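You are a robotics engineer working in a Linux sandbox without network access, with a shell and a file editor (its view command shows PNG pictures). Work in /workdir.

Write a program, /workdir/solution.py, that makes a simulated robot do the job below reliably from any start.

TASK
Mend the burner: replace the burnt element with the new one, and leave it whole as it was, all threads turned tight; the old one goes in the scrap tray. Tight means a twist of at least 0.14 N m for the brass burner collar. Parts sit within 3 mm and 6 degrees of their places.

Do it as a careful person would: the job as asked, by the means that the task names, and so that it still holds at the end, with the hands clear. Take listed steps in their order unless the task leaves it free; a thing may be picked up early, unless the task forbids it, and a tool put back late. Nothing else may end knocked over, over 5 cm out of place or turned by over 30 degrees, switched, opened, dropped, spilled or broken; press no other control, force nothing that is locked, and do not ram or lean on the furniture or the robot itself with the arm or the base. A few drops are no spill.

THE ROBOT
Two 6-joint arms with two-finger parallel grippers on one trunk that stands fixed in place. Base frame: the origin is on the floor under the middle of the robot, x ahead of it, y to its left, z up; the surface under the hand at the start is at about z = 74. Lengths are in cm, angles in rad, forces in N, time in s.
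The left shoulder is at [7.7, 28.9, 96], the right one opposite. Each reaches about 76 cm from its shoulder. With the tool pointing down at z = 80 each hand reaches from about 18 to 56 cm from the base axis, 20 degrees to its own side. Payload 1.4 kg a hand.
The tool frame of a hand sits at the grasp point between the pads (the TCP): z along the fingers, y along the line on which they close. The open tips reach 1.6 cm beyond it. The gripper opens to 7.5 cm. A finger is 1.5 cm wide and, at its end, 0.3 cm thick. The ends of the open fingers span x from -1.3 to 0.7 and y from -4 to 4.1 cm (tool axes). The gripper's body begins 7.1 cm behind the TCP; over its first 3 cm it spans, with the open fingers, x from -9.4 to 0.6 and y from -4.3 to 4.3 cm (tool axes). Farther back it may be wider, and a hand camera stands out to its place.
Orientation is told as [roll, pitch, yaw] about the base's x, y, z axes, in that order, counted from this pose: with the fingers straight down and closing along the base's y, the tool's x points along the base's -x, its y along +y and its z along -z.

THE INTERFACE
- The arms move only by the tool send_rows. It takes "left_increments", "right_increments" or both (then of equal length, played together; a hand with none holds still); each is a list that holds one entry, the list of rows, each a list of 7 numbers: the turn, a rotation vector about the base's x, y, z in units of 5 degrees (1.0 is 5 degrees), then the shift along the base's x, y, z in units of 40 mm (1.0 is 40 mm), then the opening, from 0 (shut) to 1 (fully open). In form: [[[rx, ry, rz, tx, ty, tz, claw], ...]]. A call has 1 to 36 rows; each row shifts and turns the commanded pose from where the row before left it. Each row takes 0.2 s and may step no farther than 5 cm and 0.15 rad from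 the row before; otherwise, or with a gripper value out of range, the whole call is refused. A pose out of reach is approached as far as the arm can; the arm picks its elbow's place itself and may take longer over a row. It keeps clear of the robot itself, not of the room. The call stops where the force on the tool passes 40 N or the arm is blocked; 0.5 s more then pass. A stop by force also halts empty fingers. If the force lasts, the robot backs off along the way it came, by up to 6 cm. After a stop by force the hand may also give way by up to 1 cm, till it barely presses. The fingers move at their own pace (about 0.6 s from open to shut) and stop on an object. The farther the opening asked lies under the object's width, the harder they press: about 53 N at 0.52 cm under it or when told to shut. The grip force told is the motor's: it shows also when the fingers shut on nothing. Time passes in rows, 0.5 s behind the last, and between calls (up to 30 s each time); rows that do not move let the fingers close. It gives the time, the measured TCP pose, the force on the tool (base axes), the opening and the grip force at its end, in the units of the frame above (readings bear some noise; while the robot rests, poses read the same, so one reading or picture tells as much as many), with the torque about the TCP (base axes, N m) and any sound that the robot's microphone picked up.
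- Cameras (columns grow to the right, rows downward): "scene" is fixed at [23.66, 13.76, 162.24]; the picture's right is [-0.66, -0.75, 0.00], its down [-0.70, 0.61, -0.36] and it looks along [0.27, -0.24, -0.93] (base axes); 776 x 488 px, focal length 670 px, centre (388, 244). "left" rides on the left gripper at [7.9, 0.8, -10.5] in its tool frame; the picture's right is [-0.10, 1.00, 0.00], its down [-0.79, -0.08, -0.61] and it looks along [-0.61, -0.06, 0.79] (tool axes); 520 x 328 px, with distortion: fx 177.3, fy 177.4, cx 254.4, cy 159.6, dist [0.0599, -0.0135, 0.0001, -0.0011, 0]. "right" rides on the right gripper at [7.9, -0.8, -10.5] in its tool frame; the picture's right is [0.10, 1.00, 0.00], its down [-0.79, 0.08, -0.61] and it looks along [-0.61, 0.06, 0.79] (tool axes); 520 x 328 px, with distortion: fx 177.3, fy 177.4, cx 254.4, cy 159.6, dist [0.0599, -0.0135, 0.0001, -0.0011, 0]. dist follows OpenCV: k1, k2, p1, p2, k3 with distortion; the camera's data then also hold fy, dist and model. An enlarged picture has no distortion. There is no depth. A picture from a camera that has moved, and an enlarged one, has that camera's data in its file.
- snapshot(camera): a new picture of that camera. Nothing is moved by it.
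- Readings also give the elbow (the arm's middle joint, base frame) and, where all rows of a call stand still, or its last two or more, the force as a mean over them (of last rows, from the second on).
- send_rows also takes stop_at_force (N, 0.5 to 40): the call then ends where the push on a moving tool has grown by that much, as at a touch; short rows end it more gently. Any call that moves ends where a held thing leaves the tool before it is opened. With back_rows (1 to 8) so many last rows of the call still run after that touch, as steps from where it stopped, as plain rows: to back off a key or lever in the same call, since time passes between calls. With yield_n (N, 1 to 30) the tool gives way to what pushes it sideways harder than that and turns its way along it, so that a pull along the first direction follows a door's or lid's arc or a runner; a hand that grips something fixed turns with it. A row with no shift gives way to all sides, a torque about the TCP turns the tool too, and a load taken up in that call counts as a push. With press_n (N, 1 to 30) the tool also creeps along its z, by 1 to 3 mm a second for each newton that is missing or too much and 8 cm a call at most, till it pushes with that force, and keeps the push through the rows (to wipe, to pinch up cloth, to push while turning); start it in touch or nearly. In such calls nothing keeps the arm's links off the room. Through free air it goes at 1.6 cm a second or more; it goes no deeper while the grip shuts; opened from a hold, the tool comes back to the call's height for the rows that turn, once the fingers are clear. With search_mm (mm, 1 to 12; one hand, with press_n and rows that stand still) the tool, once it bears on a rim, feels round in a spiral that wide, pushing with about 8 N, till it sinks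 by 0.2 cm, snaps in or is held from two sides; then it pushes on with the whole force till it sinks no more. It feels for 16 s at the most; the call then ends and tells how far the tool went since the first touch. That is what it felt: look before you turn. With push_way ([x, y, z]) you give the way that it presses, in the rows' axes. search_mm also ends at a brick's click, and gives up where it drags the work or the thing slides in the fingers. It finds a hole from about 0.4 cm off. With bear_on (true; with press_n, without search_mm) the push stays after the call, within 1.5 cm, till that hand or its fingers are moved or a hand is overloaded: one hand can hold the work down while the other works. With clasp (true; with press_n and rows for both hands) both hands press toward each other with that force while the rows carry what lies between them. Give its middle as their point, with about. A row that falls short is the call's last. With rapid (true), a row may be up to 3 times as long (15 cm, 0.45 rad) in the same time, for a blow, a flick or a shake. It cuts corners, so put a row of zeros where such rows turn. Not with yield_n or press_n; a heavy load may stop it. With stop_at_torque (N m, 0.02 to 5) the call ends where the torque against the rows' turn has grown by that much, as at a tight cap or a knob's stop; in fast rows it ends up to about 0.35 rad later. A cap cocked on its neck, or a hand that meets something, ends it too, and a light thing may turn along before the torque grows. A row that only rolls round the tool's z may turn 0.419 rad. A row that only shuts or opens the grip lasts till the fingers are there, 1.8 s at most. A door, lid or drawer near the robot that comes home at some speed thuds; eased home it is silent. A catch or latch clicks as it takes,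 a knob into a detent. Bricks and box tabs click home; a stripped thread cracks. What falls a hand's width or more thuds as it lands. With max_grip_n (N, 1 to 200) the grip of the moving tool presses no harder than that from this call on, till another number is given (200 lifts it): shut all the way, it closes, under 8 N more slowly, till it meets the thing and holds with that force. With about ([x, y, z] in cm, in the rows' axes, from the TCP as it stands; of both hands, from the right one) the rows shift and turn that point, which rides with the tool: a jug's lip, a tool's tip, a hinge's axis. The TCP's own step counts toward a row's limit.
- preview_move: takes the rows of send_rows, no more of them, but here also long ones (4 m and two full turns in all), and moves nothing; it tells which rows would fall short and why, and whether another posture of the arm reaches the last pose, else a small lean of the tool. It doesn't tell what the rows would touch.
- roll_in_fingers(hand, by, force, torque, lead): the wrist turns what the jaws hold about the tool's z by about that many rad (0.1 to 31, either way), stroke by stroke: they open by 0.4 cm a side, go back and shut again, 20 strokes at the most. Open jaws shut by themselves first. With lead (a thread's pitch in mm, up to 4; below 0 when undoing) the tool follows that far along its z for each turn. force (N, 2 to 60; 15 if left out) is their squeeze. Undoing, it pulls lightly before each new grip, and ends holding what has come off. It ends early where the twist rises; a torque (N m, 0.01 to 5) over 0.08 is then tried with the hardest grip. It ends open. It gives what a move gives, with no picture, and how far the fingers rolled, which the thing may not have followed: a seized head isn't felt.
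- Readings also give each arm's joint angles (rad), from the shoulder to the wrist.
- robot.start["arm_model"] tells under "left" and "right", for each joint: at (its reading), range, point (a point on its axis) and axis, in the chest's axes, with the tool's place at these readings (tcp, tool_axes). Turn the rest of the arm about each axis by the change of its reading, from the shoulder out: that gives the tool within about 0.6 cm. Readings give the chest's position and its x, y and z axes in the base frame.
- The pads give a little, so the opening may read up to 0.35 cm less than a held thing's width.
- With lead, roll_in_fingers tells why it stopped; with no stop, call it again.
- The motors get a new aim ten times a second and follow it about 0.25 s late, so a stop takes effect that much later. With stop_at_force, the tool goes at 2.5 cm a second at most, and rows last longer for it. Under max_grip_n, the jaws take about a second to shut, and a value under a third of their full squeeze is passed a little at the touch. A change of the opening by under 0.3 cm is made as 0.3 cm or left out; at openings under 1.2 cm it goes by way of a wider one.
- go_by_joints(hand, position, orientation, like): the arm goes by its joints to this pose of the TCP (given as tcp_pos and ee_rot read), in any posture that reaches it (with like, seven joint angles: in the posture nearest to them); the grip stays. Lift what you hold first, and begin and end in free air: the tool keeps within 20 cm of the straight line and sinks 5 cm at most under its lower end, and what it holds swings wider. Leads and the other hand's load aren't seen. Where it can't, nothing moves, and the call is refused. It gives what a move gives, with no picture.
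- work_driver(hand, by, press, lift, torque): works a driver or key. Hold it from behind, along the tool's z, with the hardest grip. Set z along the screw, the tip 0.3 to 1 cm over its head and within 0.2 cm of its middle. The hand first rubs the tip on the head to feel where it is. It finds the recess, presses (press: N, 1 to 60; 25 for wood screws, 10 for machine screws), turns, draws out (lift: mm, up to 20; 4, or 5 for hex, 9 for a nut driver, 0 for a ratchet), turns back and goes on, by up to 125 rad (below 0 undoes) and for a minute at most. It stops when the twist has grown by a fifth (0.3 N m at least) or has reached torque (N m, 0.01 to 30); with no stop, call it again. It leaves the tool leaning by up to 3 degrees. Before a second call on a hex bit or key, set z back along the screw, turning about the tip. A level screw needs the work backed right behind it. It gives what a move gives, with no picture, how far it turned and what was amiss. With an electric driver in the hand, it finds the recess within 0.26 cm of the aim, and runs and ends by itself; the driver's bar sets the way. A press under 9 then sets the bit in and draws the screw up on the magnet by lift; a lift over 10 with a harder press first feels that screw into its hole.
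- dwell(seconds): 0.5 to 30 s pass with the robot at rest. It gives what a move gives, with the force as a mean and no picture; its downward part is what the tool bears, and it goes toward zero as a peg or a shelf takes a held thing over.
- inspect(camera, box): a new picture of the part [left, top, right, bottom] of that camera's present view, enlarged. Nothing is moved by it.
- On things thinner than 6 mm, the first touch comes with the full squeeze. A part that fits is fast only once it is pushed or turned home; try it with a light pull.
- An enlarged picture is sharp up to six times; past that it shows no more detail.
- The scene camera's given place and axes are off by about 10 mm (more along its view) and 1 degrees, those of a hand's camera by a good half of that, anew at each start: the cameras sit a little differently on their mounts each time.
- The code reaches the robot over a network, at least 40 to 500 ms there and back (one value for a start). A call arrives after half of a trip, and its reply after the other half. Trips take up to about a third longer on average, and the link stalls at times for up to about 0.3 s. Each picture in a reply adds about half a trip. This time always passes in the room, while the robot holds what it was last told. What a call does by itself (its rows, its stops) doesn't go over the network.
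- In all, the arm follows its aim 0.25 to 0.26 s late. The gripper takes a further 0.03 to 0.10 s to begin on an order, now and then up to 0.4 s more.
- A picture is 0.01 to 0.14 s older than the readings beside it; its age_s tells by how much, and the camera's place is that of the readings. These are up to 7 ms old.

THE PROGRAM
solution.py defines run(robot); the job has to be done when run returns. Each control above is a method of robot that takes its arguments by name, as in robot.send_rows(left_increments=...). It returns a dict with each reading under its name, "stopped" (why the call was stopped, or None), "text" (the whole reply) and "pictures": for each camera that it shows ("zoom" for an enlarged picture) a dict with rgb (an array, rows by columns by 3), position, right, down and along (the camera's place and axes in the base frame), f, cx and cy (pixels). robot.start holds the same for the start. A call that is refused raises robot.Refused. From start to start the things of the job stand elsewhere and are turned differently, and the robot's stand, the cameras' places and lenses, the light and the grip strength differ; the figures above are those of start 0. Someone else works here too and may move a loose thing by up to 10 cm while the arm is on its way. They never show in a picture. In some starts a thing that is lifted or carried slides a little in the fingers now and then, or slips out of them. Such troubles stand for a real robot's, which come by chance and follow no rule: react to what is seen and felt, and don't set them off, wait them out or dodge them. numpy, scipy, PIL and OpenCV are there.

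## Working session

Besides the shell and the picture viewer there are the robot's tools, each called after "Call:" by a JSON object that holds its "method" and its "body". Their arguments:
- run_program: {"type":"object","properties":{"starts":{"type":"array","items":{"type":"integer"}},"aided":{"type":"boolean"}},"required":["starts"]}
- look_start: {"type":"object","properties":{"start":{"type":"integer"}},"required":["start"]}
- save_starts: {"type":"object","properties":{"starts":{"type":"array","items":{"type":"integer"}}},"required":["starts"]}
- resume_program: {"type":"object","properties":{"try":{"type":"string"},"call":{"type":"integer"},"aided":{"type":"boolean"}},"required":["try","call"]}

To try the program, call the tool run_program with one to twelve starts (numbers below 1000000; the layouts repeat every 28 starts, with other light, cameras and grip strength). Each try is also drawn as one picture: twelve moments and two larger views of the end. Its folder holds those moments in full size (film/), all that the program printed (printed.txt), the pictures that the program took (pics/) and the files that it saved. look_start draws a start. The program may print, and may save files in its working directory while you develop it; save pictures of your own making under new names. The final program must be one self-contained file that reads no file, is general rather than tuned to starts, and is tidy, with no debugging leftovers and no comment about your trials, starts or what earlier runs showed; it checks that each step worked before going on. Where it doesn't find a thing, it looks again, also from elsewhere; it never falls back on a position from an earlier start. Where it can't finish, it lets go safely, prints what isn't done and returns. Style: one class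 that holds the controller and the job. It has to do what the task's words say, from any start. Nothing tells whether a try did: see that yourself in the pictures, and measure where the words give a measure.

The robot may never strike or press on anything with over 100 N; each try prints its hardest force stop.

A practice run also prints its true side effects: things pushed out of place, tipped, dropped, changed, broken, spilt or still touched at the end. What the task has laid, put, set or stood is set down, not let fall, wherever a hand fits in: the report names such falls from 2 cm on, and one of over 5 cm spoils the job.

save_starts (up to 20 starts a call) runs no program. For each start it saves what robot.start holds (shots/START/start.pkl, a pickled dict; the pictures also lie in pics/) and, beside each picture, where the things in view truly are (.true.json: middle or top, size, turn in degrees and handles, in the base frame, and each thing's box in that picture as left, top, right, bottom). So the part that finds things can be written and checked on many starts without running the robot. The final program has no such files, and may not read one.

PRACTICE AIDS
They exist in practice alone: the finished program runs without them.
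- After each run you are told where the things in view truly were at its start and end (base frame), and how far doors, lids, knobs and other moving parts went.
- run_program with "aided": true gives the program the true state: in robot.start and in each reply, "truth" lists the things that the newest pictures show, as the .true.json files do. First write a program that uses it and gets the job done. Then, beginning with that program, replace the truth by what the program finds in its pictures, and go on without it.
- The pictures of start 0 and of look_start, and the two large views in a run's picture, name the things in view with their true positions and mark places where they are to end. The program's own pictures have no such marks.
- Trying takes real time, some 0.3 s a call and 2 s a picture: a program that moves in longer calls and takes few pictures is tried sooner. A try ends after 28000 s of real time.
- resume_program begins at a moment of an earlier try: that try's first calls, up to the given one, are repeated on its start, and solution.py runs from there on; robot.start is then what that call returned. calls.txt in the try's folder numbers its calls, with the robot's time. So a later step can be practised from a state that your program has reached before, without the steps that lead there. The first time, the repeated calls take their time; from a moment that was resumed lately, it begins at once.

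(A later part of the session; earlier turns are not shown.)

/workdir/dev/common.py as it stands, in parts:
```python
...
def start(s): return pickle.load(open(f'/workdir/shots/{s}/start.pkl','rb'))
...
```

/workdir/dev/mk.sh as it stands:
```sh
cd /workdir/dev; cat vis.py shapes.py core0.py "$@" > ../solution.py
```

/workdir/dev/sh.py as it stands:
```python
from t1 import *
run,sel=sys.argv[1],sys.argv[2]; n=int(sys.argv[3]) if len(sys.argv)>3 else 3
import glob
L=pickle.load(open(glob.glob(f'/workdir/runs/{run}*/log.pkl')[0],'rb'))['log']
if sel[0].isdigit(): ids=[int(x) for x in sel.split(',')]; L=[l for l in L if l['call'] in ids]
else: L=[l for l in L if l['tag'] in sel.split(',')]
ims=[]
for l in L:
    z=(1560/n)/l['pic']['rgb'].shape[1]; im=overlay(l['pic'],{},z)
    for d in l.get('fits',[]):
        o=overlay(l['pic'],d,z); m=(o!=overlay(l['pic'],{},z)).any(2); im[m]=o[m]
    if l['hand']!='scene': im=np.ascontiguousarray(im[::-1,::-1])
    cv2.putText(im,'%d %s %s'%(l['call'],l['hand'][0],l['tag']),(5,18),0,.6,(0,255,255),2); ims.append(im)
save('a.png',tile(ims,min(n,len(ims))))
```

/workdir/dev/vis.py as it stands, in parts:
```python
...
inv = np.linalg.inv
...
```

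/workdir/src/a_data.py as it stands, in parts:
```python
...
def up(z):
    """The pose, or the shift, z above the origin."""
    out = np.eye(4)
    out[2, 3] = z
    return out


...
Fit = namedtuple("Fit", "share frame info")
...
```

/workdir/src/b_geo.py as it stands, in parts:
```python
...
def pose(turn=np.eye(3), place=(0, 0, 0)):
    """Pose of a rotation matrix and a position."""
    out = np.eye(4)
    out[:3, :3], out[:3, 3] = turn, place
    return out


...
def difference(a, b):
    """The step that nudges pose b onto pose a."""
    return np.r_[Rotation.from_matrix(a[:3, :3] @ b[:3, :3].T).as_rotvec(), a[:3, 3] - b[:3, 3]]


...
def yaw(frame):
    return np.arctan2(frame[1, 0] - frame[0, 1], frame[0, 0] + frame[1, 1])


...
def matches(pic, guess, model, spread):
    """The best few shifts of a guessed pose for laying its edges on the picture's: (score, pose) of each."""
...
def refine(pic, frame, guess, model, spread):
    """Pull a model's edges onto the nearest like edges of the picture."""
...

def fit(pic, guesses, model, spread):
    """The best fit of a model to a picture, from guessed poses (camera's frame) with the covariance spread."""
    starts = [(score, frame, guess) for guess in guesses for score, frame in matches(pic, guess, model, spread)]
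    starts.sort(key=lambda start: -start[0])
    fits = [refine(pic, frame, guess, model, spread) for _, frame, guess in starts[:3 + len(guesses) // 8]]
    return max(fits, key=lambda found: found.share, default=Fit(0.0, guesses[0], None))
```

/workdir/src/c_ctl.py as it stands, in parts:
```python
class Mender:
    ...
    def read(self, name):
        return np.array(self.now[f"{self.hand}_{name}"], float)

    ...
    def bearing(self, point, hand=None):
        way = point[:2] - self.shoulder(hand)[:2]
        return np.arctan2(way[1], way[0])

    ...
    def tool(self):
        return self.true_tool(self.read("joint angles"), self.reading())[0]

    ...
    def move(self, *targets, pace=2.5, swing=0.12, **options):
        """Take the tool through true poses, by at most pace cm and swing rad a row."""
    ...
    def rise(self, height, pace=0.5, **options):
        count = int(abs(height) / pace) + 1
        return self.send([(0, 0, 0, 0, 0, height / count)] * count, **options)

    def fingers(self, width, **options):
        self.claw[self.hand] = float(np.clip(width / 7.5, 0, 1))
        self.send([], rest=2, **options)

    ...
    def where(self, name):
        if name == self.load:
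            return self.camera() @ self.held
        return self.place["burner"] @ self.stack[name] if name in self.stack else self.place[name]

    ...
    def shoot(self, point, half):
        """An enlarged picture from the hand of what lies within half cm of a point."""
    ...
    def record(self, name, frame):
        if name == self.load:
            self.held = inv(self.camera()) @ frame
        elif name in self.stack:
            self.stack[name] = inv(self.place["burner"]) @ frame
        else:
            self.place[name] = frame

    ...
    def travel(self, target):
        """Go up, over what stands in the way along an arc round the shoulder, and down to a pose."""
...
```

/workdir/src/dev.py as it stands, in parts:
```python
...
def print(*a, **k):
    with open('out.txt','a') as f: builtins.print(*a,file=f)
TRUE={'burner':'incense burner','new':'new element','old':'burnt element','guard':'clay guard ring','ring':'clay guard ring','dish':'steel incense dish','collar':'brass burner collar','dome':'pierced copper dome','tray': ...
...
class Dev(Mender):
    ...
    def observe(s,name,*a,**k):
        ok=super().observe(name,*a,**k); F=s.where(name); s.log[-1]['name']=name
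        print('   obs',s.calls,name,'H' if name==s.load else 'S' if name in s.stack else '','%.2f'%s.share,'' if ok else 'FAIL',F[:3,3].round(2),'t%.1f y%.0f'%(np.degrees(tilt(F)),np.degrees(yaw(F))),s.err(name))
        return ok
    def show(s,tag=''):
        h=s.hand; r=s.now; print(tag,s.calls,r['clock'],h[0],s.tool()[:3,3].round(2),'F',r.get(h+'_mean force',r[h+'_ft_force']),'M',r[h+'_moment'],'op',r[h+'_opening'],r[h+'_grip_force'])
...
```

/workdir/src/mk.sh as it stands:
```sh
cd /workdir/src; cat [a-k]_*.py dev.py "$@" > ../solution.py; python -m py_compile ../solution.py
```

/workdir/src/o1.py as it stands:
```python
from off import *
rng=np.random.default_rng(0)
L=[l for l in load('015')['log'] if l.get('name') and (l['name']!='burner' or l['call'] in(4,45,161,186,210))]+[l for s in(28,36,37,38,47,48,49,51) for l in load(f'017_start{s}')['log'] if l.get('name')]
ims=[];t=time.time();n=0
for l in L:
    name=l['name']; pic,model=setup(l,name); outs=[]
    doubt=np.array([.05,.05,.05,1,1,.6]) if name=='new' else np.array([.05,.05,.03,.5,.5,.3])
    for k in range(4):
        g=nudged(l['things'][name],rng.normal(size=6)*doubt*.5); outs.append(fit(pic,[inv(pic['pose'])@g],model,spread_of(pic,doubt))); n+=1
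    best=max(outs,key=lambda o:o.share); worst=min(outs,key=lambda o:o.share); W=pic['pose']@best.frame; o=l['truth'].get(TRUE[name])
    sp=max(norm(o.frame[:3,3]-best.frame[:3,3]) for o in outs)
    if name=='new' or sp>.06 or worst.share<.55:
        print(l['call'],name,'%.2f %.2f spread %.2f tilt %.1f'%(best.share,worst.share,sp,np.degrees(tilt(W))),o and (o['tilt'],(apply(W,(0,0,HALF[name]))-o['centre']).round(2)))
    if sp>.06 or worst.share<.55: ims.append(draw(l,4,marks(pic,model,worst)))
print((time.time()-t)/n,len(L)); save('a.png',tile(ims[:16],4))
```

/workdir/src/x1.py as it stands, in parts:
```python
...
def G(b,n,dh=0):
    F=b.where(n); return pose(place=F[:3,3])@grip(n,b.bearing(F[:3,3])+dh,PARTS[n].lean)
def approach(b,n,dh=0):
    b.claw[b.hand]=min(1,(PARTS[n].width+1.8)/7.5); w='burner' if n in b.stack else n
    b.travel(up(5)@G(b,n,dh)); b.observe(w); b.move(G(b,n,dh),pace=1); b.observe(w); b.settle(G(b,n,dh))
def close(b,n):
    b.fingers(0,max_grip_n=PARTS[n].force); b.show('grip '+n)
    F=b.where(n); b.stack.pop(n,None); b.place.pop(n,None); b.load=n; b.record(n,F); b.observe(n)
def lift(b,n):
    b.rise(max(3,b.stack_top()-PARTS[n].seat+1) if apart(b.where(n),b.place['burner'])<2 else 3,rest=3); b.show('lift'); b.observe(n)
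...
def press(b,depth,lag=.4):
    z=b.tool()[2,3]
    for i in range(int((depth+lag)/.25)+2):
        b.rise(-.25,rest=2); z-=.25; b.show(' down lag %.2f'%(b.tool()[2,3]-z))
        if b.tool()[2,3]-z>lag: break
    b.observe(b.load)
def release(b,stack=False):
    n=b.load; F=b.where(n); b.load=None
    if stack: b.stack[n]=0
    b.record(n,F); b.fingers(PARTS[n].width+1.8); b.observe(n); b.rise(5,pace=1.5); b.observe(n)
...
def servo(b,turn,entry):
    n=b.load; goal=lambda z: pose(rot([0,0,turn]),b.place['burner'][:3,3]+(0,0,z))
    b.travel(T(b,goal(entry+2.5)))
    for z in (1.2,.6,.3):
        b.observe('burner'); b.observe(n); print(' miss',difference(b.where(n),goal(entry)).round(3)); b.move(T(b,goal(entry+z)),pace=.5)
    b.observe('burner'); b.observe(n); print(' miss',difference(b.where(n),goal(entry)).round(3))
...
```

View /workdir/view/a.png

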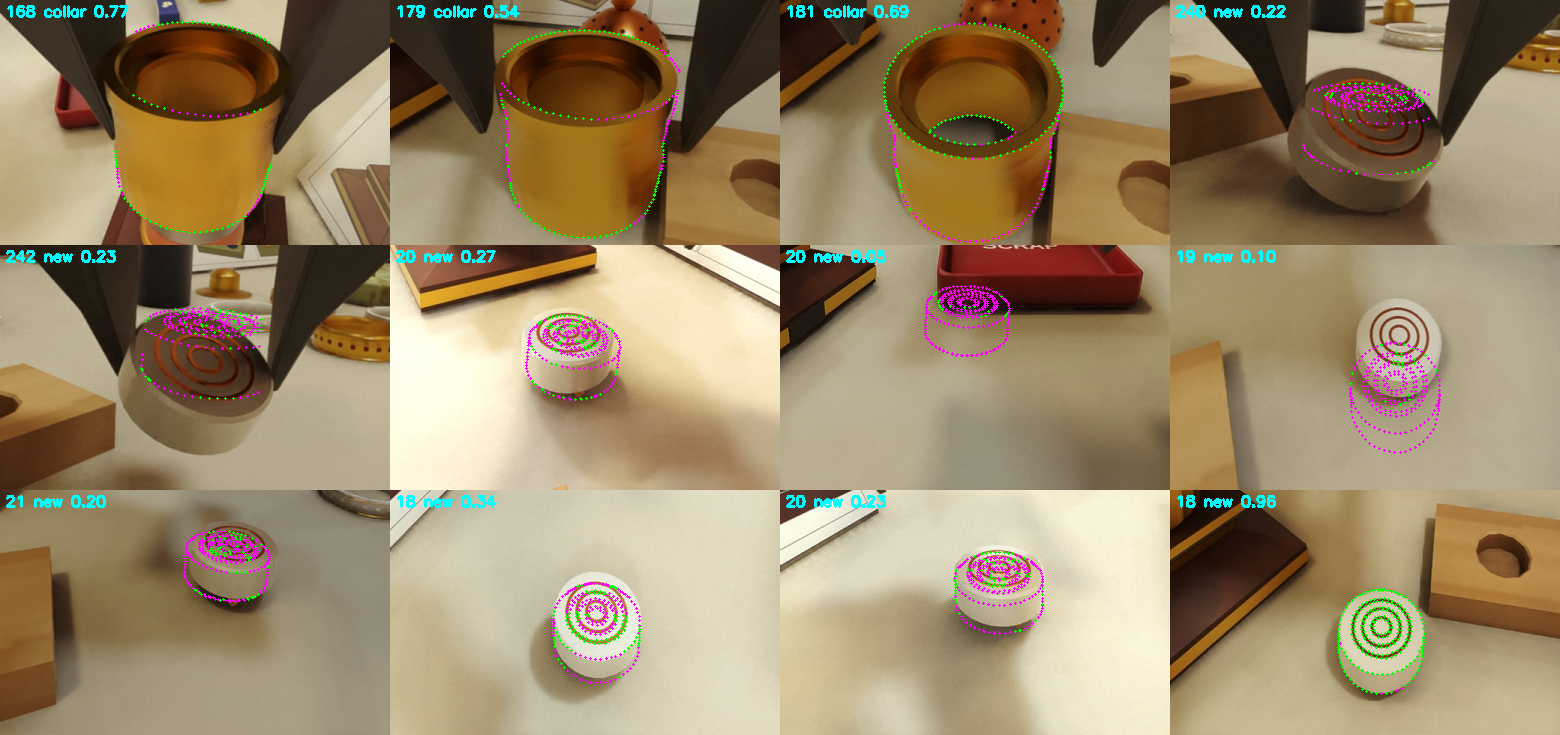

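```bash
cd /workdir/src && python - <<'E'
s=open('b_geo.py').read()
old=s[s.index("def fit(pic, guesses"):]
new='''def fit(pic, guesses, model, spread):
    """The best fit of a model to a picture, from guessed poses (camera's frame) with the covariance spread."""
    starts = []
    for guess in guesses:
        ray = guess[:3, 3]
        count = min(int(45 / np.sqrt(ray @ inv(spread[3:, 3:]) @ ray)), 2 if len(guesses) < 8 else 0)
        for farther in 0.04 * np.arange(-count, count + 1):
            starts += [(*match, guess) for match in matches(pic, pose(place=farther * ray) @ guess, model, spread)]
    starts.sort(key=lambda start: -start[0])
    best = Fit(0.0, guesses[0], None)
    for _, frame, guess in starts[:4 + len(guesses) // 8]:
        best = max(best, refine(pic, frame, guess, model, spread), key=lambda found: found.share)
        if best.share > 0.8:
            break
    return best


'''
open('b_geo.py','w').write(s.replace(old,new))
E
python o1.py
cat > x3.py <<'E'
exec(open('/workdir/src/x1.py').read().split('def job')[0])
RESUME=('015_start3',230)
def job(b):
    n='new'; b.claw[b.hand]=5.4/7.5; dh=-.5
    b.travel(up(5)@G(b,n,dh)); b.observe(n); b.move(G(b,n,dh),pace=1)
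    for i in range(3):
        b.observe(n); print(' rel',difference(G(b,n,dh),b.tool()).round(3),(inv(b.tool())@b.where(n)@up(1.8))[:3,3].round(2)); b.move(G(b,n,dh))
    b.observe(n); print((inv(b.tool())@b.where(n)@up(1.8))[:3,3].round(2))
    b.fingers(0,max_grip_n=200); b.show('grip')
    F=b.place.pop(n); b.load=n; b.record(n,F); b.observe(n); lift(b,n)
    b.shoot(b.where(n)[:3,3],1.5)
    print('MARK',b.calls,b.tr[TRUE['burner']],b.tr[TRUE[n]],np.degrees(yaw(b.place['burner'])))
E
sh mk.sh x3.py; sed -n 1,400p /workdir/runs/015_start3/out.txt | tail -42 | cut -c1-170
```

```text
179 collar 0.79 0.56 spread 0.12 tilt 0.5 (0, array([0.67, 0.37, 0.01]))
181 collar 0.71 0.69 spread 0.08 tilt 1.1 (0, array([ 0.71,  0.4 , -0.01]))
233 new 0.87 0.87 spread 0.02 tilt 0.9 (0, array([ 0.74, -0.06, -0.05]))
235 new 0.80 0.80 spread 0.00 tilt 0.8 (0, array([ 0.73, -0.1 ,  0.04]))
240 new 0.26 0.24 spread 1.71 tilt 3.3 (30, array([ 1.09, -1.  , -0.36]))
242 new 0.27 0.24 spread 1.57 tilt 2.8 (30, array([0.36, 0.21, 0.37]))
18 new 0.84 0.83 spread 0.06 tilt 2.6 (0, array([0.32, 1.07, 0.35]))
20 new 0.86 0.41 spread 0.41 tilt 3.2 (0, array([0.09, 0.82, 0.55]))
18 new 0.83 0.82 spread 0.02 tilt 1.4 (0, array([ 0.39, -0.4 , -0.09]))
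18 new 0.93 0.92 spread 0.05 tilt 3.1 (0, array([0.82, 0.27, 0.09]))
20 new 0.08 0.05 spread 1.35 tilt 1.9 (90, array([-0.01,  9.91,  0.7 ]))
19 new 0.96 0.10 spread 1.56 tilt 5.5 (0, array([ 1.64, -2.18,  1.12]))
21 new 0.46 0.33 spread 0.60 tilt 1.7 (0, array([ 0.7 , -1.99,  1.45]))
18 new 0.95 0.94 spread 0.03 tilt 1.3 (0, array([ 0.92, -0.09, -0.13]))
20 new 0.86 0.85 spread 0.02 tilt 1.4 (0, array([ 1.09, -0.88,  0.05]))
18 new 0.94 0.93 spread 0.05 tilt 3.6 (0, array([ 0.89, -0.87,  0.48]))
20 new 0.85 0.85 spread 0.01 tilt 3.7 (0, array([ 0.4 , -1.25,  0.71]))
19 new 0.93 0.92 spread 0.01 tilt 6.3 (0, array([-1.64, -1.51, -0.38]))
18 new 0.96 0.92 spread 0.16 tilt 1.2 (0, array([ 1.39, -0.49, -0.46]))
20 new 0.89 0.88 spread 0.04 tilt 1.4 (0, array([ 1.42, -0.33, -0.11]))
0.15052534724181554 53
  !! 211 None ["right joints allow a turn about the tool's z of: [2.094, -2.094]"]
  !! 212 None ["right joints allow a turn about the tool's z of: [2.094, -2.094]"]
  !! 213 None ["right joints allow a turn about the tool's z of: [2.094, -2.094]"]
  !! 214 None ["right joints allow a turn about the tool's z of: [2.094, -2.094]"]
grip old 214 423.8 r [ 41.11 -12.1   82.08] F [0.19, 0.15, -0.02] M [0.03, -0.03, -0.01] op 3.51 35.1
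   obs 215 old H 0.43  [ 41.54 -11.86  79.2 ] t0.2 y-110 true [41.1, -12.5, 80.4] t0 y-110 err [ 0.44  0.63 -0.  ]
  !! 216 None ["right joints allow a turn about the tool's z of: [2.094, -2.094]"]
lift 216 427.8 r [ 40.92 -12.21  84.59] F [-0.05, -0.03, -1.58] M [-0.03, -0.02, 0.0] op 3.51 35.4
   obs 217 old H 0.61  [ 41.38 -11.95  81.67] t0.8 y-110 true [40.8, -12.6, 82.9] t1 y-110 err [ 0.59  0.65 -0.03]
  !! 218 None ["right joints allow a turn about the tool's z of: [2.094, -2.094]"]
  !! 219 None ["right joints allow a turn about the tool's z of: [2.094, -2.094]"]
   obs 220 old H 0.89  [37.36  8.08 76.46] t0.2 y-86 true [37.2, 7.1, 77.4] t1 y-87 err [0.17 0.98 0.26]
  !! 221 None ["right joints allow a turn about the tool's z of: [2.094, -2.094]"]
  !! 222 None ["right joints allow a turn about the tool's z of: [2.094, -2.094]"]
 down lag 0.17 222 438.6 r [37.03  7.61 77.92] F [0.12, 0.31, 0.79] M [-0.01, -0.01, -0.01] op 3.51 34.7
  !! 223 None ["right joints allow a turn about the tool's z of: [2.094, -2.094]"]
 down lag 0.11 223 440.2 r [36.97  7.63 77.61] F [0.57, 0.27, 1.06] M [-0.03, -0.01, -0.05] op 3.51 35.2
  !! 224 None ["right joints allow a turn about the tool's z of: [2.094, -2.094]"]
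 down lag 0.32 224 441.8 r [37.03  7.65 77.57] F [0.31, 0.22, 1.09] M [-0.02, 0.03, -0.05] op 3.51 34.7
  !! 225 None ["right joints allow a turn about the tool's z of: [2.094, -2.094]"]
 down lag 0.55 225 443.5 r [37.05  7.79 77.54] F [0.15, 0.4, 1.62] M [0.0, 0.01, 0.0] op 3.51 35.7
   obs 226 old H 0.95  [37.44  8.29 74.63] t0.8 y-86 true [37.3, 7.3, 75.6] t1 y-87 err [0.13 0.97 0.23]
  !! 227 None ["right joints allow a turn about the tool's z of: [2.094, -2.094]"]
   obs 228 old  0.92  [37.44  8.21 74.68] t0.5 y-86 true [37.3, 7.3, 75.6] t0 y-87 err [0.14 0.9  0.28]
  !! 229 None ["right joints allow a turn about the tool's z of: [2.094, -2.094]"]
   obs 230 old  0.96  [37.42  8.16 74.71] t0.8 y-86 true [37.3, 7.3, 75.6] t1 y-87 err [0.14 0.85 0.3 ]
  !! 231 None ["right joints allow a turn about the tool's z of: [1.396, -2.793]"]
  !! 232 None ["right joints allow a turn about the tool's z of: [1.396, -2.793]"]
   obs 233 new  0.17 FAIL [ 31.1 -42.3  74. ] t0.0 y-106 true [31.1, -42.3, 75.2] t0 y-106 err [0. 0. 0.]
  !! 234 None ["right joints allow a turn about the tool's z of: [1.396, -2.793]"]
   obs 235 new  0.08 FAIL [ 31.1 -42.3  74. ] t0.0 y-106 true [31.1, -42.3, 75.2] t0 y-106 err [0. 0. 0.]
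  !! 236 None ["right joints allow a turn about the tool's z of: [1.396, -2.793]"]
  !! 237 None ["right joints allow a turn about the tool's z of: [1.396, -2.793]"]
  !! 238 None ["right joints allow a turn about the tool's z of: [1.396, -0.873]"]
  !! 239 None ["right joints allow a turn about the tool's z of: [1.396, -0.873]"]
grip new 239 468.5 r [ 30.61 -41.79  76.83] F [0.05, 0.25, -0.07] M [-0.03, 0.02, -0.01] op 3.63 34.2
   obs 240 new H 0.14 FAIL [ 31.1 -42.3  74. ] t0.0 y-106 true [30.2, -41.8, 75.1] t30 y-106 err [ 0.9 -0.5  0.1]
  !! 241 None ["right joints allow a turn about the tool's z of: [1.396, -2.793]"]
lift 241 472.3 r [ 30.36 -41.75  79.6 ] F [0.15, 0.18, -2.24] M [-0.01, 0.01, -0.01] op 3.63 36.2
   obs 242 new H 0.25 FAIL [ 30.83 -42.25  76.77] t0.4 y-106 true [29.9, -41.8, 77.9] t30 y-105 err [ 0.94 -0.45  0.07]
MARK 242
END calls 242 clock 472.3 real 615 cpu 17
```

```bash
cd /workdir/src && grep -n "extra=" dev.py; python - <<'E'
import re
s=open('/workdir/solution.py').read(); print(s[-900:])
E
```

```text
40:            extra=[l for l in r['text'].split('\n') if not l.startswith(('clock','left_','right_','chest','left joints','right joints'))]
b)
    except Exception: print(traceback.format_exc()); raise
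    finally: b.dump(); print('END calls',b.calls,'clock',b.now['clock'],'real %.0f cpu %.0f'%(_time.time()-t,_time.process_time()-c))
exec(open('/workdir/src/x1.py').read().split('def job')[0])
RESUME=('015_start3',230)
def job(b):
    n='new'; b.claw[b.hand]=5.4/7.5; dh=-.5
    b.travel(up(5)@G(b,n,dh)); b.observe(n); b.move(G(b,n,dh),pace=1)
    for i in range(3):
        b.observe(n); print(' rel',difference(G(b,n,dh),b.tool()).round(3),(inv(b.tool())@b.where(n)@up(1.8))[:3,3].round(2)); b.move(G(b,n,dh))
    b.observe(n); print((inv(b.tool())@b.where(n)@up(1.8))[:3,3].round(2))
    b.fingers(0,max_grip_n=200); b.show('grip')
    F=b.place.pop(n); b.load=n; b.record(n,F); b.observe(n); lift(b,n)
    b.shoot(b.where(n)[:3,3],1.5)
    print('MARK',b.calls,b.tr[TRUE['burner']],b.tr[TRUE[n]],np.degrees(yaw(b.place['burner'])))
```

Call:
{"method": "resume_program", "body": {"try": "015_start3", "call": 230, "aided": true}}

```text
start 3: the program ran to its end; ended at 477 s after 16 calls; force stops 0; side effects: ib element is still touched; picture: runs/018_start3/film.png
truly, at the start (base frame, cm): incense burner middle [41.1, -12.4, 77.1], turned -110.0 degrees; new element middle [31.1, -42.3, 75.2], turned -106.0 degrees; pierced copper dome middle [41.1, -12.4, 86.5], turned -110.0 degrees; brass burner collar middle [41.1, -12.4, 81.7], turned -110.0 degrees; scrap tray top [37.3, 8.0, 74.4], turned -90.0 degrees; scrap tray middle [37.3, 8.0, 75.1], turned -90.0 degrees; spares block middle [37.3, -36.5, 74.8], turned -90.0 degrees; leaflet middle [60.7, -27.6, 87.3], turned -88.0 degrees; kohl pencil box middle [45.3, 27.5, 74.8], turned -93.0 degrees; pink mailer right inner wall middle [33.1, 35.1, 74.1], turned to 0.0 degrees (shut 90.0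, open 0.0); pink mailer right wall top middle [33.1, 38.5, 74.1], turned to 0.0 degrees (shut 90.0, open 0.0); nose pin box middle [52.5, 30.0, 74.9], turned -86.0 degrees
truly, at the end (base frame, cm): incense burner middle [41.1, -12.5, 77.1], turned -110.0 degrees; new element middle [30.8, -42.1, 78.0], turned -106.0 degrees; clay guard ring middle [51.6, -2.8, 74.9], turned -106.0 degrees; steel incense dish middle [51.7, -2.8, 76.2], turned -106.0 degrees; pierced copper dome middle [46.6, -26.5, 76.9], turned -131.0 degrees; brass burner collar middle [37.8, -26.3, 76.5], turned -155.0 degrees; scrap tray top [37.3, 8.0, 74.4], turned -90.0 degrees; spares block middle [37.3, -36.5, 74.8], turned -90.0 degrees; gold stone bangle middle [34.0, -63.7, 74.8], turned 90.0 degrees; red stone bangle middle [25.3, -63.7, 74.6], turned 90.0 degrees; white stone bangle middle [42.7, -63.7, 74.6], turned 90.0 degrees; velvet roll middle [51.4, -63.7, 78.6], turned 90.0 degrees; pink mailer right inner wall middle [33.1, 35.1, 74.1], turned to 0.0 degrees (shut 90.0, open 0.0); pink mailer right wall top middle [33.1, 38.5, 74.1], turned to 0.0 degrees (shut 90.0, open 0.0); white stone bangle middle [34.0, -72.5, 74.6], turned 90.0 degrees; red stone bangle middle [25.3, -72.5, 74.6], turned 90.0 degrees
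truly, parts that move: pink mailer right inner wall turns from 90 (shut) to 0 (open) degrees: 0 at the start, 0 to 0 on the way, 0 at the end; pink mailer right wall top turns from 90 (shut) to 0 (open) degrees: 0 at the start, 0 to 0 on the way, 0 at the end; pink mailer right outer wall turns from 90 (shut) to 0 (open) degrees: -0 at the start, -0 to -0 on the way, -0 at the end; pink mailer right front ear turns from 90 (shut) to 0 (open) degrees: -0 at the start, -0 to -0 on the way, -0 at the end; pink mailer right back ear turns from 90 (shut) to 0 (open) degrees: 0 at the start, 0 to 0 on the way, 0 at the end; pink mailer right lid wing turns from 90 (shut) to 0 (open) degrees: 0 at the start, 0 to 0 on the way, 0 at the end; pink mailer front wall turns from 90 (shut) to 0 (open) degrees: 0 at the start, 0 to 0 on the way, 0 at the end
```

```bash
cd /workdir/src && cut -c1-200 /workdir/runs/018_start3/out.txt; python sh.py 018 0-999 3
```

```text
   obs 233 new  0.84  [ 31.84 -42.36  73.97] t0.7 y-106 true [31.1, -42.3, 75.2] t0 y-106 err [ 0.74 -0.05 -0.03]
   obs 235 new  0.80  [ 31.84 -42.35  74.05] t0.8 y-106 true [31.1, -42.3, 75.2] t0 y-106 err [ 0.75 -0.04  0.05]
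 rel [-0.001  0.004  0.     0.122  0.12   0.106] [0.18 0.18 1.12]
   obs 237 new  0.82  [ 31.86 -42.29  74.05] t0.8 y-106 true [31.1, -42.3, 75.2] t0 y-106 err [0.77 0.03 0.05]
 rel [-0.008 -0.008  0.003  0.179 -0.022  0.135] [0.03 0.15 1.19]
   obs 239 new  0.84  [ 31.86 -42.31  74.06] t0.8 y-106 true [31.1, -42.3, 75.2] t0 y-106 err [0.77 0.01 0.06]
 rel [-0.     0.005 -0.003 -0.144 -0.027 -0.023] [ 0.29 -0.12  1.19]
   obs 241 new  0.81  [ 31.87 -42.31  74.04] t0.9 y-106 true [31.1, -42.3, 75.2] t0 y-106 err [0.77 0.01 0.04]
[ 0.29 -0.01  1.23]
grip 242 471.2 r [ 31.44 -41.83  76.98] F [0.25, -0.11, 0.04] M [-0.04, -0.05, 0.0] op 3.44 57.9
   obs 243 new H 0.86  [ 31.85 -42.39  74.04] t0.9 y-106 true [31.1, -42.2, 75.2] t0 y-106 err [ 0.76 -0.17  0.04]
lift 244 474.9 r [ 31.19 -41.73  79.75] F [-0.17, -0.09, -2.06] M [-0.02, -0.01, -0.01] op 3.48 58.3
   obs 245 new H 0.90  [ 31.61 -42.3   76.8 ] t0.8 y-106 true [30.8, -42.1, 78.0] t1 y-106 err [ 0.82 -0.19  0.  ]
MARK 246 {'name': 'incense burner', 'centre': [41.1, -12.5, 77.1], 'size': [11.0, 11.0, 6.2], 'yaw': -110.0, 'tilt': 0, 'foot_top_z': [74.0, 80.2]} {'name': 'new element', 'centre': [30.8, -42.1, 78.0
END calls 246 clock 474.9 real 21 cpu 1
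```

View /workdir/view/a.png

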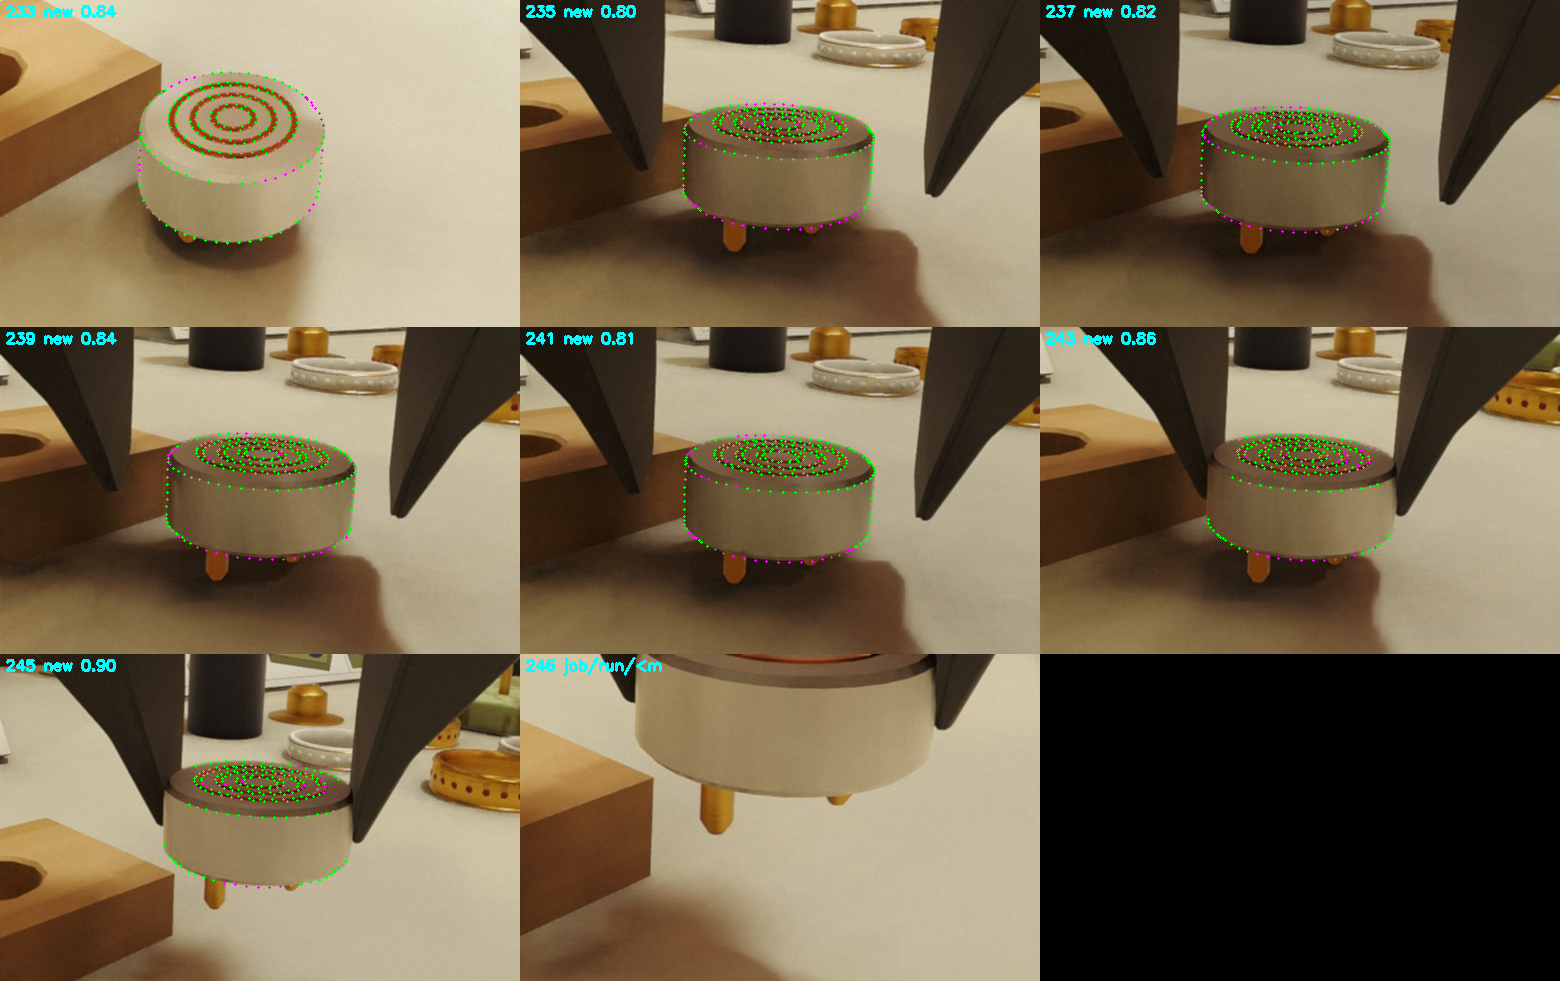

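```bash
cd /workdir/src && cat > x4.py <<'E'
exec(open('/workdir/src/x1.py').read().split('def job')[0])
RESUME=('018_start3',246)
def job(b):
    servo(b,yaw(b.place['burner']),6.2); print('MARK',b.calls); press(b,1.6,1.2); b.observe('burner'); print(inv(b.place['burner'])@b.where('new')); b.rise(.5); release(b,True)
    approach(b,'guard'); close(b,'guard'); lift(b,'guard')
    servo(b,yaw(b.place['burner']),7.6); press(b,2); release(b,True)
    approach(b,'collar'); close(b,'collar'); lift(b,'collar')
    F=b.where('collar'); servo(b,yaw(F)+b.bearing(b.place['burner'][:3,3])-b.bearing(F[:3,3])+.8,9.1); print('MARK',b.calls); press(b,4.5,.8); b.observe('burner'); b.observe('collar');print('MARK',b.calls)
E
sh mk.sh x4.py
```

```text
(no output)
```

Call:
{"method": "resume_program", "body": {"try": "018_start3", "call": 246, "aided": true}}

```text
start 3: the program ran to its end; ended at 639 s after 107 calls; force stops 0; side effects: ib collar is still touched; picture: runs/019_start3/film.png
truly, at the start (base frame, cm): incense burner middle [41.1, -12.4, 77.1], turned -110.0 degrees; new element middle [31.1, -42.3, 75.2], turned -106.0 degrees; pierced copper dome middle [41.1, -12.4, 86.5], turned -110.0 degrees; brass burner collar middle [41.1, -12.4, 81.7], turned -110.0 degrees; scrap tray top [37.3, 8.0, 74.4], turned -90.0 degrees; scrap tray middle [37.3, 8.0, 75.1], turned -90.0 degrees; spares block middle [37.3, -36.5, 74.8], turned -90.0 degrees; leaflet middle [60.7, -27.6, 87.3], turned -88.0 degrees; kohl pencil box middle [45.3, 27.5, 74.8], turned -93.0 degrees; pink mailer right inner wall middle [33.1, 35.1, 74.1], turned to 0.0 degrees (shut 90.0, open 0.0); pink mailer right wall top middle [33.1, 38.5, 74.1], turned to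 0.0 degrees (shut 90.0, open 0.0); nose pin box middle [52.5, 30.0, 74.9], turned -86.0 degrees
truly, at the end (base frame, cm): incense burner middle [41.1, -12.5, 77.1], turned -110.0 degrees; new element middle [39.7, -3.8, 75.2], turned 136.0 degrees; clay guard ring middle [41.2, -12.4, 81.1], turned -110.0 degrees; steel incense dish middle [41.2, -12.4, 82.4], turned -110.0 degrees; pierced copper dome middle [46.6, -26.5, 76.9], turned -131.0 degrees; brass burner collar middle [41.1, -12.5, 82.5], turned -90.0 degrees; burnt element middle [37.3, 7.3, 75.6], turned -87.0 degrees; scrap tray top [37.3, 8.0, 74.4], turned -90.0 degrees; scrap tray middle [37.3, 8.0, 75.1], turned -90.0 degrees; leaflet middle [61.0, -28.0, 87.3], turned -88.0 degrees; spares block middle [37.4, -36.6, 74.8], turned -90.0 degrees; pink mailer right inner wall middle [33.1, 35.1, 74.1], turned to 0.0 degrees (shut 90.0, open 0.0); pink mailer right wall top middle [33.1, 38.5, 74.1], turned to 0.0 degrees (shut 90.0, open 0.0); pink mailer right outer wall middle [33.1, 42.0, 74.1], turned to -0.0 degrees (shut 90.0, open 0.0); kohl pencil box middle [45.3, 27.5, 74.8], turned -93.0 degrees; pink mailer right front ear middle [24.4, 43.0, 74.1], turned to -0.0 degrees (shut 90.0, open 0.0)
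truly, parts that move: pink mailer right inner wall turns from 90 (shut) to 0 (open) degrees: 0 at the start, 0 to 0 on the way, 0 at the end; pink mailer right wall top turns from 90 (shut) to 0 (open) degrees: 0 at the start, 0 to 0 on the way, 0 at the end; pink mailer right outer wall turns from 90 (shut) to 0 (open) degrees: -0 at the start, -0 to -0 on the way, -0 at the end; pink mailer right front ear turns from 90 (shut) to 0 (open) degrees: -0 at the start, -0 to -0 on the way, -0 at the end; pink mailer right back ear turns from 90 (shut) to 0 (open) degrees: 0 at the start, 0 to 0 on the way, 0 at the end
```

```bash
cd /workdir/src && cut -c1-170 /workdir/runs/019_start3/out.txt
```

```text
   obs 248 burner  0.65  [ 41.46 -11.94  74.  ] t0.1 y-110 true [41.1, -12.5, 77.1] t0 y-110 err [ 0.36  0.56 -0.  ]
   obs 249 new H 0.83  [ 41.76 -12.    82.97] t0.4 y-110 true [41.3, -12.3, 84.2] t0 y-110 err [ 0.46  0.3  -0.03]
 miss [-0.005 -0.004  0.001  0.302 -0.064  2.771]
   obs 251 burner  0.71  [ 41.43 -11.93  74.  ] t0.1 y-109 true [41.1, -12.5, 77.1] t0 y-110 err [ 0.34  0.57 -0.  ]
   obs 252 new H 0.83  [ 41.49 -12.1   81.39] t0.5 y-110 true [41.0, -12.3, 82.7] t0 y-110 err [ 0.49  0.21 -0.11]
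 miss [-0.008 -0.004 -0.007  0.058 -0.175  1.194]
   obs 254 burner  0.75  [ 41.46 -11.96  74.  ] t0.1 y-109 true [41.1, -12.5, 77.1] t0 y-110 err [ 0.36  0.54 -0.  ]
   obs 255 new H 0.87  [ 41.52 -11.82  80.85] t0.2 y-110 true [41.0, -12.1, 82.1] t0 y-110 err [ 0.53  0.29 -0.05]
 miss [-0.002  0.002 -0.001  0.068  0.139  0.653]
   obs 257 burner  0.75  [ 41.45 -11.96  74.  ] t0.1 y-109 true [41.1, -12.5, 77.1] t0 y-110 err [ 0.35  0.53 -0.  ]
   obs 258 new H 0.85  [ 41.37 -11.91  80.42] t0.4 y-110 true [40.9, -12.2, 81.7] t0 y-110 err [ 0.48  0.3  -0.08]
 miss [-0.004  0.005 -0.    -0.078  0.053  0.224]
MARK 258
 down lag 0.03 259 495.8 r [ 41.02 -11.35  83.13] F [-1.03, -0.71, 0.61] M [-0.02, 0.0, 0.01] op 3.48 58.8
 down lag 0.20 260 497.4 r [ 41.14 -11.29  83.04] F [0.16, 0.94, 1.48] M [-0.01, 0.01, -0.07] op 3.48 57.8
 down lag 0.45 261 499.0 r [ 41.24 -11.35  83.05] F [1.12, 1.21, 2.61] M [0.04, 0.06, -0.05] op 3.44 57.3
 down lag 0.67 262 500.6 r [ 41.33 -11.28  83.02] F [0.74, 1.9, 3.55] M [0.02, -0.08, -0.05] op 3.48 58.0
 down lag 0.92 263 502.1 r [ 41.37 -11.26  83.02] F [0.12, 1.1, 3.88] M [-0.01, -0.01, -0.02] op 3.48 58.2
 down lag 1.17 264 503.7 r [ 41.43 -11.23  83.02] F [-0.87, 0.02, 4.23] M [0.0, -0.06, -0.05] op 3.48 57.2
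 down lag 1.39 265 505.4 r [ 41.49 -11.19  82.99] F [-0.48, 0.46, 6.0] M [0.0, -0.03, -0.03] op 3.48 58.5
   obs 266 new H 0.88  [ 41.95 -11.74  80.07] t1.5 y-109 true [41.4, -11.9, 81.4] t2 y-109 err [ 0.52  0.16 -0.13]
   obs 267 burner  0.78  [ 41.48 -12.    74.  ] t0.1 y-110 true [41.1, -12.5, 77.1] t0 y-110 err [ 0.38  0.49 -0.  ]
[[ 0.99993628 -0.00831139  0.00763947 -0.44010039]
 [ 0.00850946  0.99961863 -0.02627151  0.34534158]
 [-0.0074182   0.02633484  0.99962565  6.11015364]
 [ 0.          0.          0.          1.        ]]
   obs 270 new S 0.75  [ 41.97 -11.7   80.14] t0.5 y-109 true [41.4, -11.9, 81.4] t1 y-109 err [ 0.56  0.21 -0.06]
   obs 272 new S 0.15 FAIL [ 41.97 -11.7   80.14] t0.5 y-109 true [39.7, -3.8, 75.2] t180 y136 err [ 2.26 -7.89  6.14]
   obs 275 guard  0.88  [52.   -2.1  74.55] t0.4 y-105 true [51.6, -2.8, 74.9] t0 y-106 err [0.4 0.7 0.5]
   obs 277 guard  0.89  [51.83 -2.13 74.16] t0.5 y-105 true [51.6, -2.8, 74.9] t0 y-106 err [0.24 0.67 0.11]
grip guard 281 531.6 r [51.61 -2.54 76.33] F [-0.12, 0.27, 0.38] M [0.05, 0.1, 0.03] op 4.66 16.4
   obs 282 guard H 0.96  [51.88 -2.38 74.18] t0.7 y-105 true [51.7, -3.1, 74.9] t0 y-105 err [0.18 0.73 0.13]
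lift 283 535.6 r [51.44 -2.71 78.61] F [-0.12, 0.25, -1.18] M [0.0, -0.03, 0.02] op 4.66 16.5
   obs 284 guard H 0.97  [51.69 -2.56 76.46] t1.5 y-105 true [51.5, -3.2, 77.1] t1 y-105 err [0.21 0.65 0.21]
   obs 286 burner  0.59  [ 41.49 -11.97  74.  ] t0.1 y-110 true [41.1, -12.5, 77.1] t0 y-110 err [ 0.39  0.53 -0.  ]
   obs 287 guard H 0.92  [ 41.59 -11.98  84.53] t0.2 y-110 true [41.3, -12.4, 85.2] t1 y-110 err [0.29 0.42 0.18]
 miss [ 0.001 -0.004 -0.002  0.102 -0.016  2.929]
   obs 289 burner  0.66  [ 41.48 -11.94  74.  ] t0.1 y-110 true [41.1, -12.5, 77.1] t0 y-110 err [ 0.38  0.55 -0.  ]
   obs 290 guard H 0.86  [ 41.64 -11.92  83.16] t0.6 y-110 true [41.3, -12.4, 83.9] t1 y-110 err [0.33 0.47 0.11]
 miss [ 0.004 -0.009 -0.002  0.158  0.02   1.564]
   obs 292 burner  0.74  [ 41.48 -11.95  74.  ] t0.1 y-110 true [41.1, -12.5, 77.1] t0 y-110 err [ 0.38  0.55 -0.  ]
   obs 293 guard H 0.94  [ 41.47 -12.03  82.14] t0.3 y-110 true [41.2, -12.5, 82.8] t0 y-110 err [0.27 0.48 0.19]
 miss [-0.002  0.005 -0.001 -0.016 -0.077  0.543]
   obs 295 burner  0.73  [ 41.48 -11.9   74.  ] t0.1 y-110 true [41.1, -12.5, 77.1] t0 y-110 err [ 0.38  0.59 -0.  ]
   obs 296 guard H 0.94  [ 41.51 -11.91  81.93] t0.4 y-110 true [41.2, -12.4, 82.6] t0 y-110 err [0.31 0.49 0.18]
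 miss [-0.003  0.006 -0.     0.029 -0.013  0.333]
 down lag 0.05 297 554.2 r [ 41.19 -12.06  83.86] F [-0.41, -0.25, 0.15] M [-0.02, 0.03, 0.0] op 4.66 16.2
 down lag 0.07 298 555.8 r [ 41.22 -12.05  83.64] F [-0.85, -0.34, 0.34] M [0.04, 0.02, -0.01] op 4.66 17.1
 down lag 0.12 299 557.4 r [ 41.29 -12.03  83.44] F [0.59, 0.14, -0.29] M [-0.05, 0.02, 0.02] op 4.66 16.6
 down lag 0.09 300 559.0 r [ 41.24 -12.03  83.16] F [-0.45, -0.19, 1.02] M [-0.03, 0.02, 0.02] op 4.66 16.0
 down lag 0.05 301 560.5 r [ 41.19 -12.06  82.87] F [0.26, -0.27, 0.85] M [-0.01, 0.0, -0.01] op 4.66 16.3
 down lag 0.06 302 562.1 r [ 41.17 -12.08  82.63] F [-0.59, -0.32, 0.5] M [-0.01, 0.0, 0.02] op 4.66 16.7
 down lag 0.20 303 563.7 r [ 41.18 -12.06  82.52] F [-1.24, -0.77, 1.74] M [0.0, 0.05, 0.02] op 4.66 16.6
 down lag 0.43 304 565.4 r [ 41.2  -12.08  82.5 ] F [0.75, -0.01, 3.84] M [0.04, 0.12, 0.02] op 4.66 17.1
   obs 305 guard H 0.92  [ 41.47 -11.94  80.37] t0.8 y-110 true [41.2, -12.4, 81.1] t0 y-110 err [0.28 0.46 0.12]
   obs 307 guard S 0.90  [ 41.48 -11.9   80.37] t0.6 y-110 true [41.2, -12.4, 81.1] t0 y-110 err [0.29 0.51 0.12]
   obs 309 guard S 0.85  [ 41.45 -11.86  80.4 ] t0.8 y-110 true [41.2, -12.4, 81.1] t0 y-110 err [0.26 0.54 0.15]
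   obs 312 collar  0.64  [ 38.42 -25.97  73.96] t0.7 y-175 true [37.8, -26.3, 76.5] t0 y-155 err [0.61 0.36 0.01]
   obs 314 collar  0.78  [ 38.39 -26.02  73.95] t0.5 y-175 true [37.8, -26.3, 76.5] t0 y-155 err [ 0.6  0.3 -0. ]
grip collar 318 586.9 r [ 38.81 -26.25  77.28] F [-3.23, 2.0, 16.75] M [-0.47, 0.06, -0.15] op 5.85 32.3
   obs 319 collar H 0.79  [ 38.52 -26.31  73.92] t0.4 y-175 true [38.0, -26.6, 76.5] t0 y-156 err [ 0.54  0.3  -0.03]
lift 320 590.8 r [ 37.88 -26.29  77.73] F [1.24, 0.51, -2.99] M [-0.03, 0.0, -0.02] op 5.81 31.0
   obs 321 collar H 0.80  [ 37.47 -26.34  74.39] t2.3 y-174 true [37.0, -26.6, 76.9] t2 y-156 err [0.57 0.25 0.04]
   obs 323 burner  0.80  [ 41.52 -11.86  74.  ] t0.1 y-110 true [41.1, -12.5, 77.1] t0 y-110 err [ 0.42  0.64 -0.  ]
   obs 324 collar H 0.86  [ 41.4  -11.96  85.75] t0.7 y-108 true [41.1, -12.6, 88.3] t1 y-90 err [ 0.33  0.63 -0.  ]
 miss [ 0.003  0.012 -0.002 -0.12  -0.107  2.648]
   obs 326 burner  0.82  [ 41.53 -11.85  74.  ] t0.1 y-109 true [41.1, -12.5, 77.1] t0 y-110 err [ 0.43  0.64 -0.  ]
   obs 327 collar H 0.88  [ 41.68 -11.79  84.45] t0.2 y-108 true [41.4, -12.5, 87.0] t1 y-90 err [0.27 0.7  0.  ]
 miss [ 0.004 -0.001 -0.002  0.144  0.063  1.355]
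   obs 329 burner  0.83  [ 41.53 -11.85  74.  ] t0.1 y-109 true [41.1, -12.5, 77.1] t0 y-110 err [ 0.44  0.64 -0.  ]
   obs 330 collar H 0.85  [ 41.53 -11.88  83.67] t0.1 y-108 true [41.2, -12.6, 86.2] t1 y-90 err [0.32 0.71 0.02]
 miss [ 0.002 -0.001  0.001 -0.008 -0.03   0.569]
   obs 332 burner  0.83  [ 41.52 -11.83  74.  ] t0.1 y-109 true [41.1, -12.5, 77.1] t0 y-110 err [ 0.42  0.67 -0.  ]
   obs 333 collar H 0.85  [ 41.44 -11.92  83.27] t0.5 y-108 true [41.1, -12.6, 85.8] t1 y-90 err [0.36 0.7  0.02]
 miss [-0.006  0.006  0.001 -0.079 -0.088  0.175]
MARK 333
 down lag 0.22 334 610.1 r [ 41.63 -11.56  86.61] F [0.43, -0.14, -0.76] M [0.03, 0.05, 0.02] op 5.81 30.9
 down lag 0.14 335 611.8 r [ 41.62 -11.5   86.27] F [1.16, 0.38, -0.42] M [0.03, -0.01, 0.03] op 5.81 30.5
 down lag 0.21 336 613.4 r [ 41.59 -11.5   86.1 ] F [0.15, -0.35, -0.23] M [0.0, 0.01, 0.02] op 5.81 30.7
 down lag 0.18 337 615.0 r [ 41.57 -11.52  85.81] F [0.12, -0.11, -0.71] M [0.01, 0.01, -0.01] op 5.81 30.8
 down lag 0.15 338 616.6 r [ 41.54 -11.52  85.53] F [0.33, -0.65, -0.76] M [0.01, 0.0, 0.0] op 5.81 31.1
 down lag 0.09 339 618.2 r [ 41.58 -11.47  85.22] F [0.0, -0.1, -0.94] M [0.02, 0.02, 0.05] op 5.81 30.7
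 down lag 0.09 340 619.8 r [ 41.62 -11.48  84.97] F [0.06, 0.06, -1.08] M [0.0, 0.01, 0.02] op 5.81 31.2
 down lag 0.12 341 621.5 r [ 41.61 -11.48  84.75] F [-0.97, -0.6, -1.0] M [0.05, 0.0, 0.0] op 5.81 31.3
 down lag 0.10 342 623.1 r [ 41.67 -11.48  84.48] F [-0.5, -0.22, -0.37] M [-0.02, -0.02, 0.03] op 5.81 31.3
 down lag 0.04 343 624.7 r [ 41.64 -11.47  84.17] F [-0.6, -0.27, -0.37] M [-0.01, 0.03, 0.02] op 5.81 30.8
 down lag 0.14 344 626.4 r [ 41.63 -11.46  84.02] F [-0.11, -0.04, -0.37] M [0.02, 0.01, 0.0] op 5.81 31.1
 down lag 0.08 345 628.0 r [ 41.58 -11.5   83.71] F [-1.4, -0.33, -0.85] M [0.01, 0.02, -0.03] op 5.81 30.6
 down lag 0.12 346 629.6 r [ 41.56 -11.54  83.51] F [1.06, 0.48, -0.95] M [0.02, 0.03, 0.05] op 5.81 30.9
 down lag 0.20 347 631.7 r [ 41.53 -11.47  83.33] F [0.01, 0.17, 0.78] M [0.01, 0.01, 0.02] op 5.81 35.0
 down lag 0.46 348 633.3 r [ 41.55 -11.51  83.34] F [0.52, 0.66, 2.09] M [-0.07, 0.01, 0.0] op 5.81 34.9
 down lag 0.68 349 634.9 r [ 41.54 -11.49  83.31] F [0.92, 0.28, 3.65] M [-0.03, 0.06, 0.07] op 5.81 35.1
 down lag 0.93 350 636.5 r [ 41.54 -11.51  83.31] F [0.43, 0.05, 4.74] M [0.01, 0.34, 0.05] op 5.81 35.3
   obs 351 collar H 0.67  [ 41.47 -11.82  79.97] t0.4 y-108 true [41.1, -12.5, 82.5] t0 y-90 err [0.36 0.7  0.02]
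   obs 352 burner  0.70  [ 41.51 -11.82  74.  ] t0.1 y-109 true [41.1, -12.5, 77.1] t0 y-110 err [ 0.42  0.67 -0.  ]
   obs 353 collar H 0.67  [ 41.48 -11.82  79.97] t0.4 y-108 true [41.1, -12.5, 82.5] t0 y-90 err [0.37 0.7  0.02]
MARK 353
END calls 353 clock 636.5 real 189 cpu 9
```

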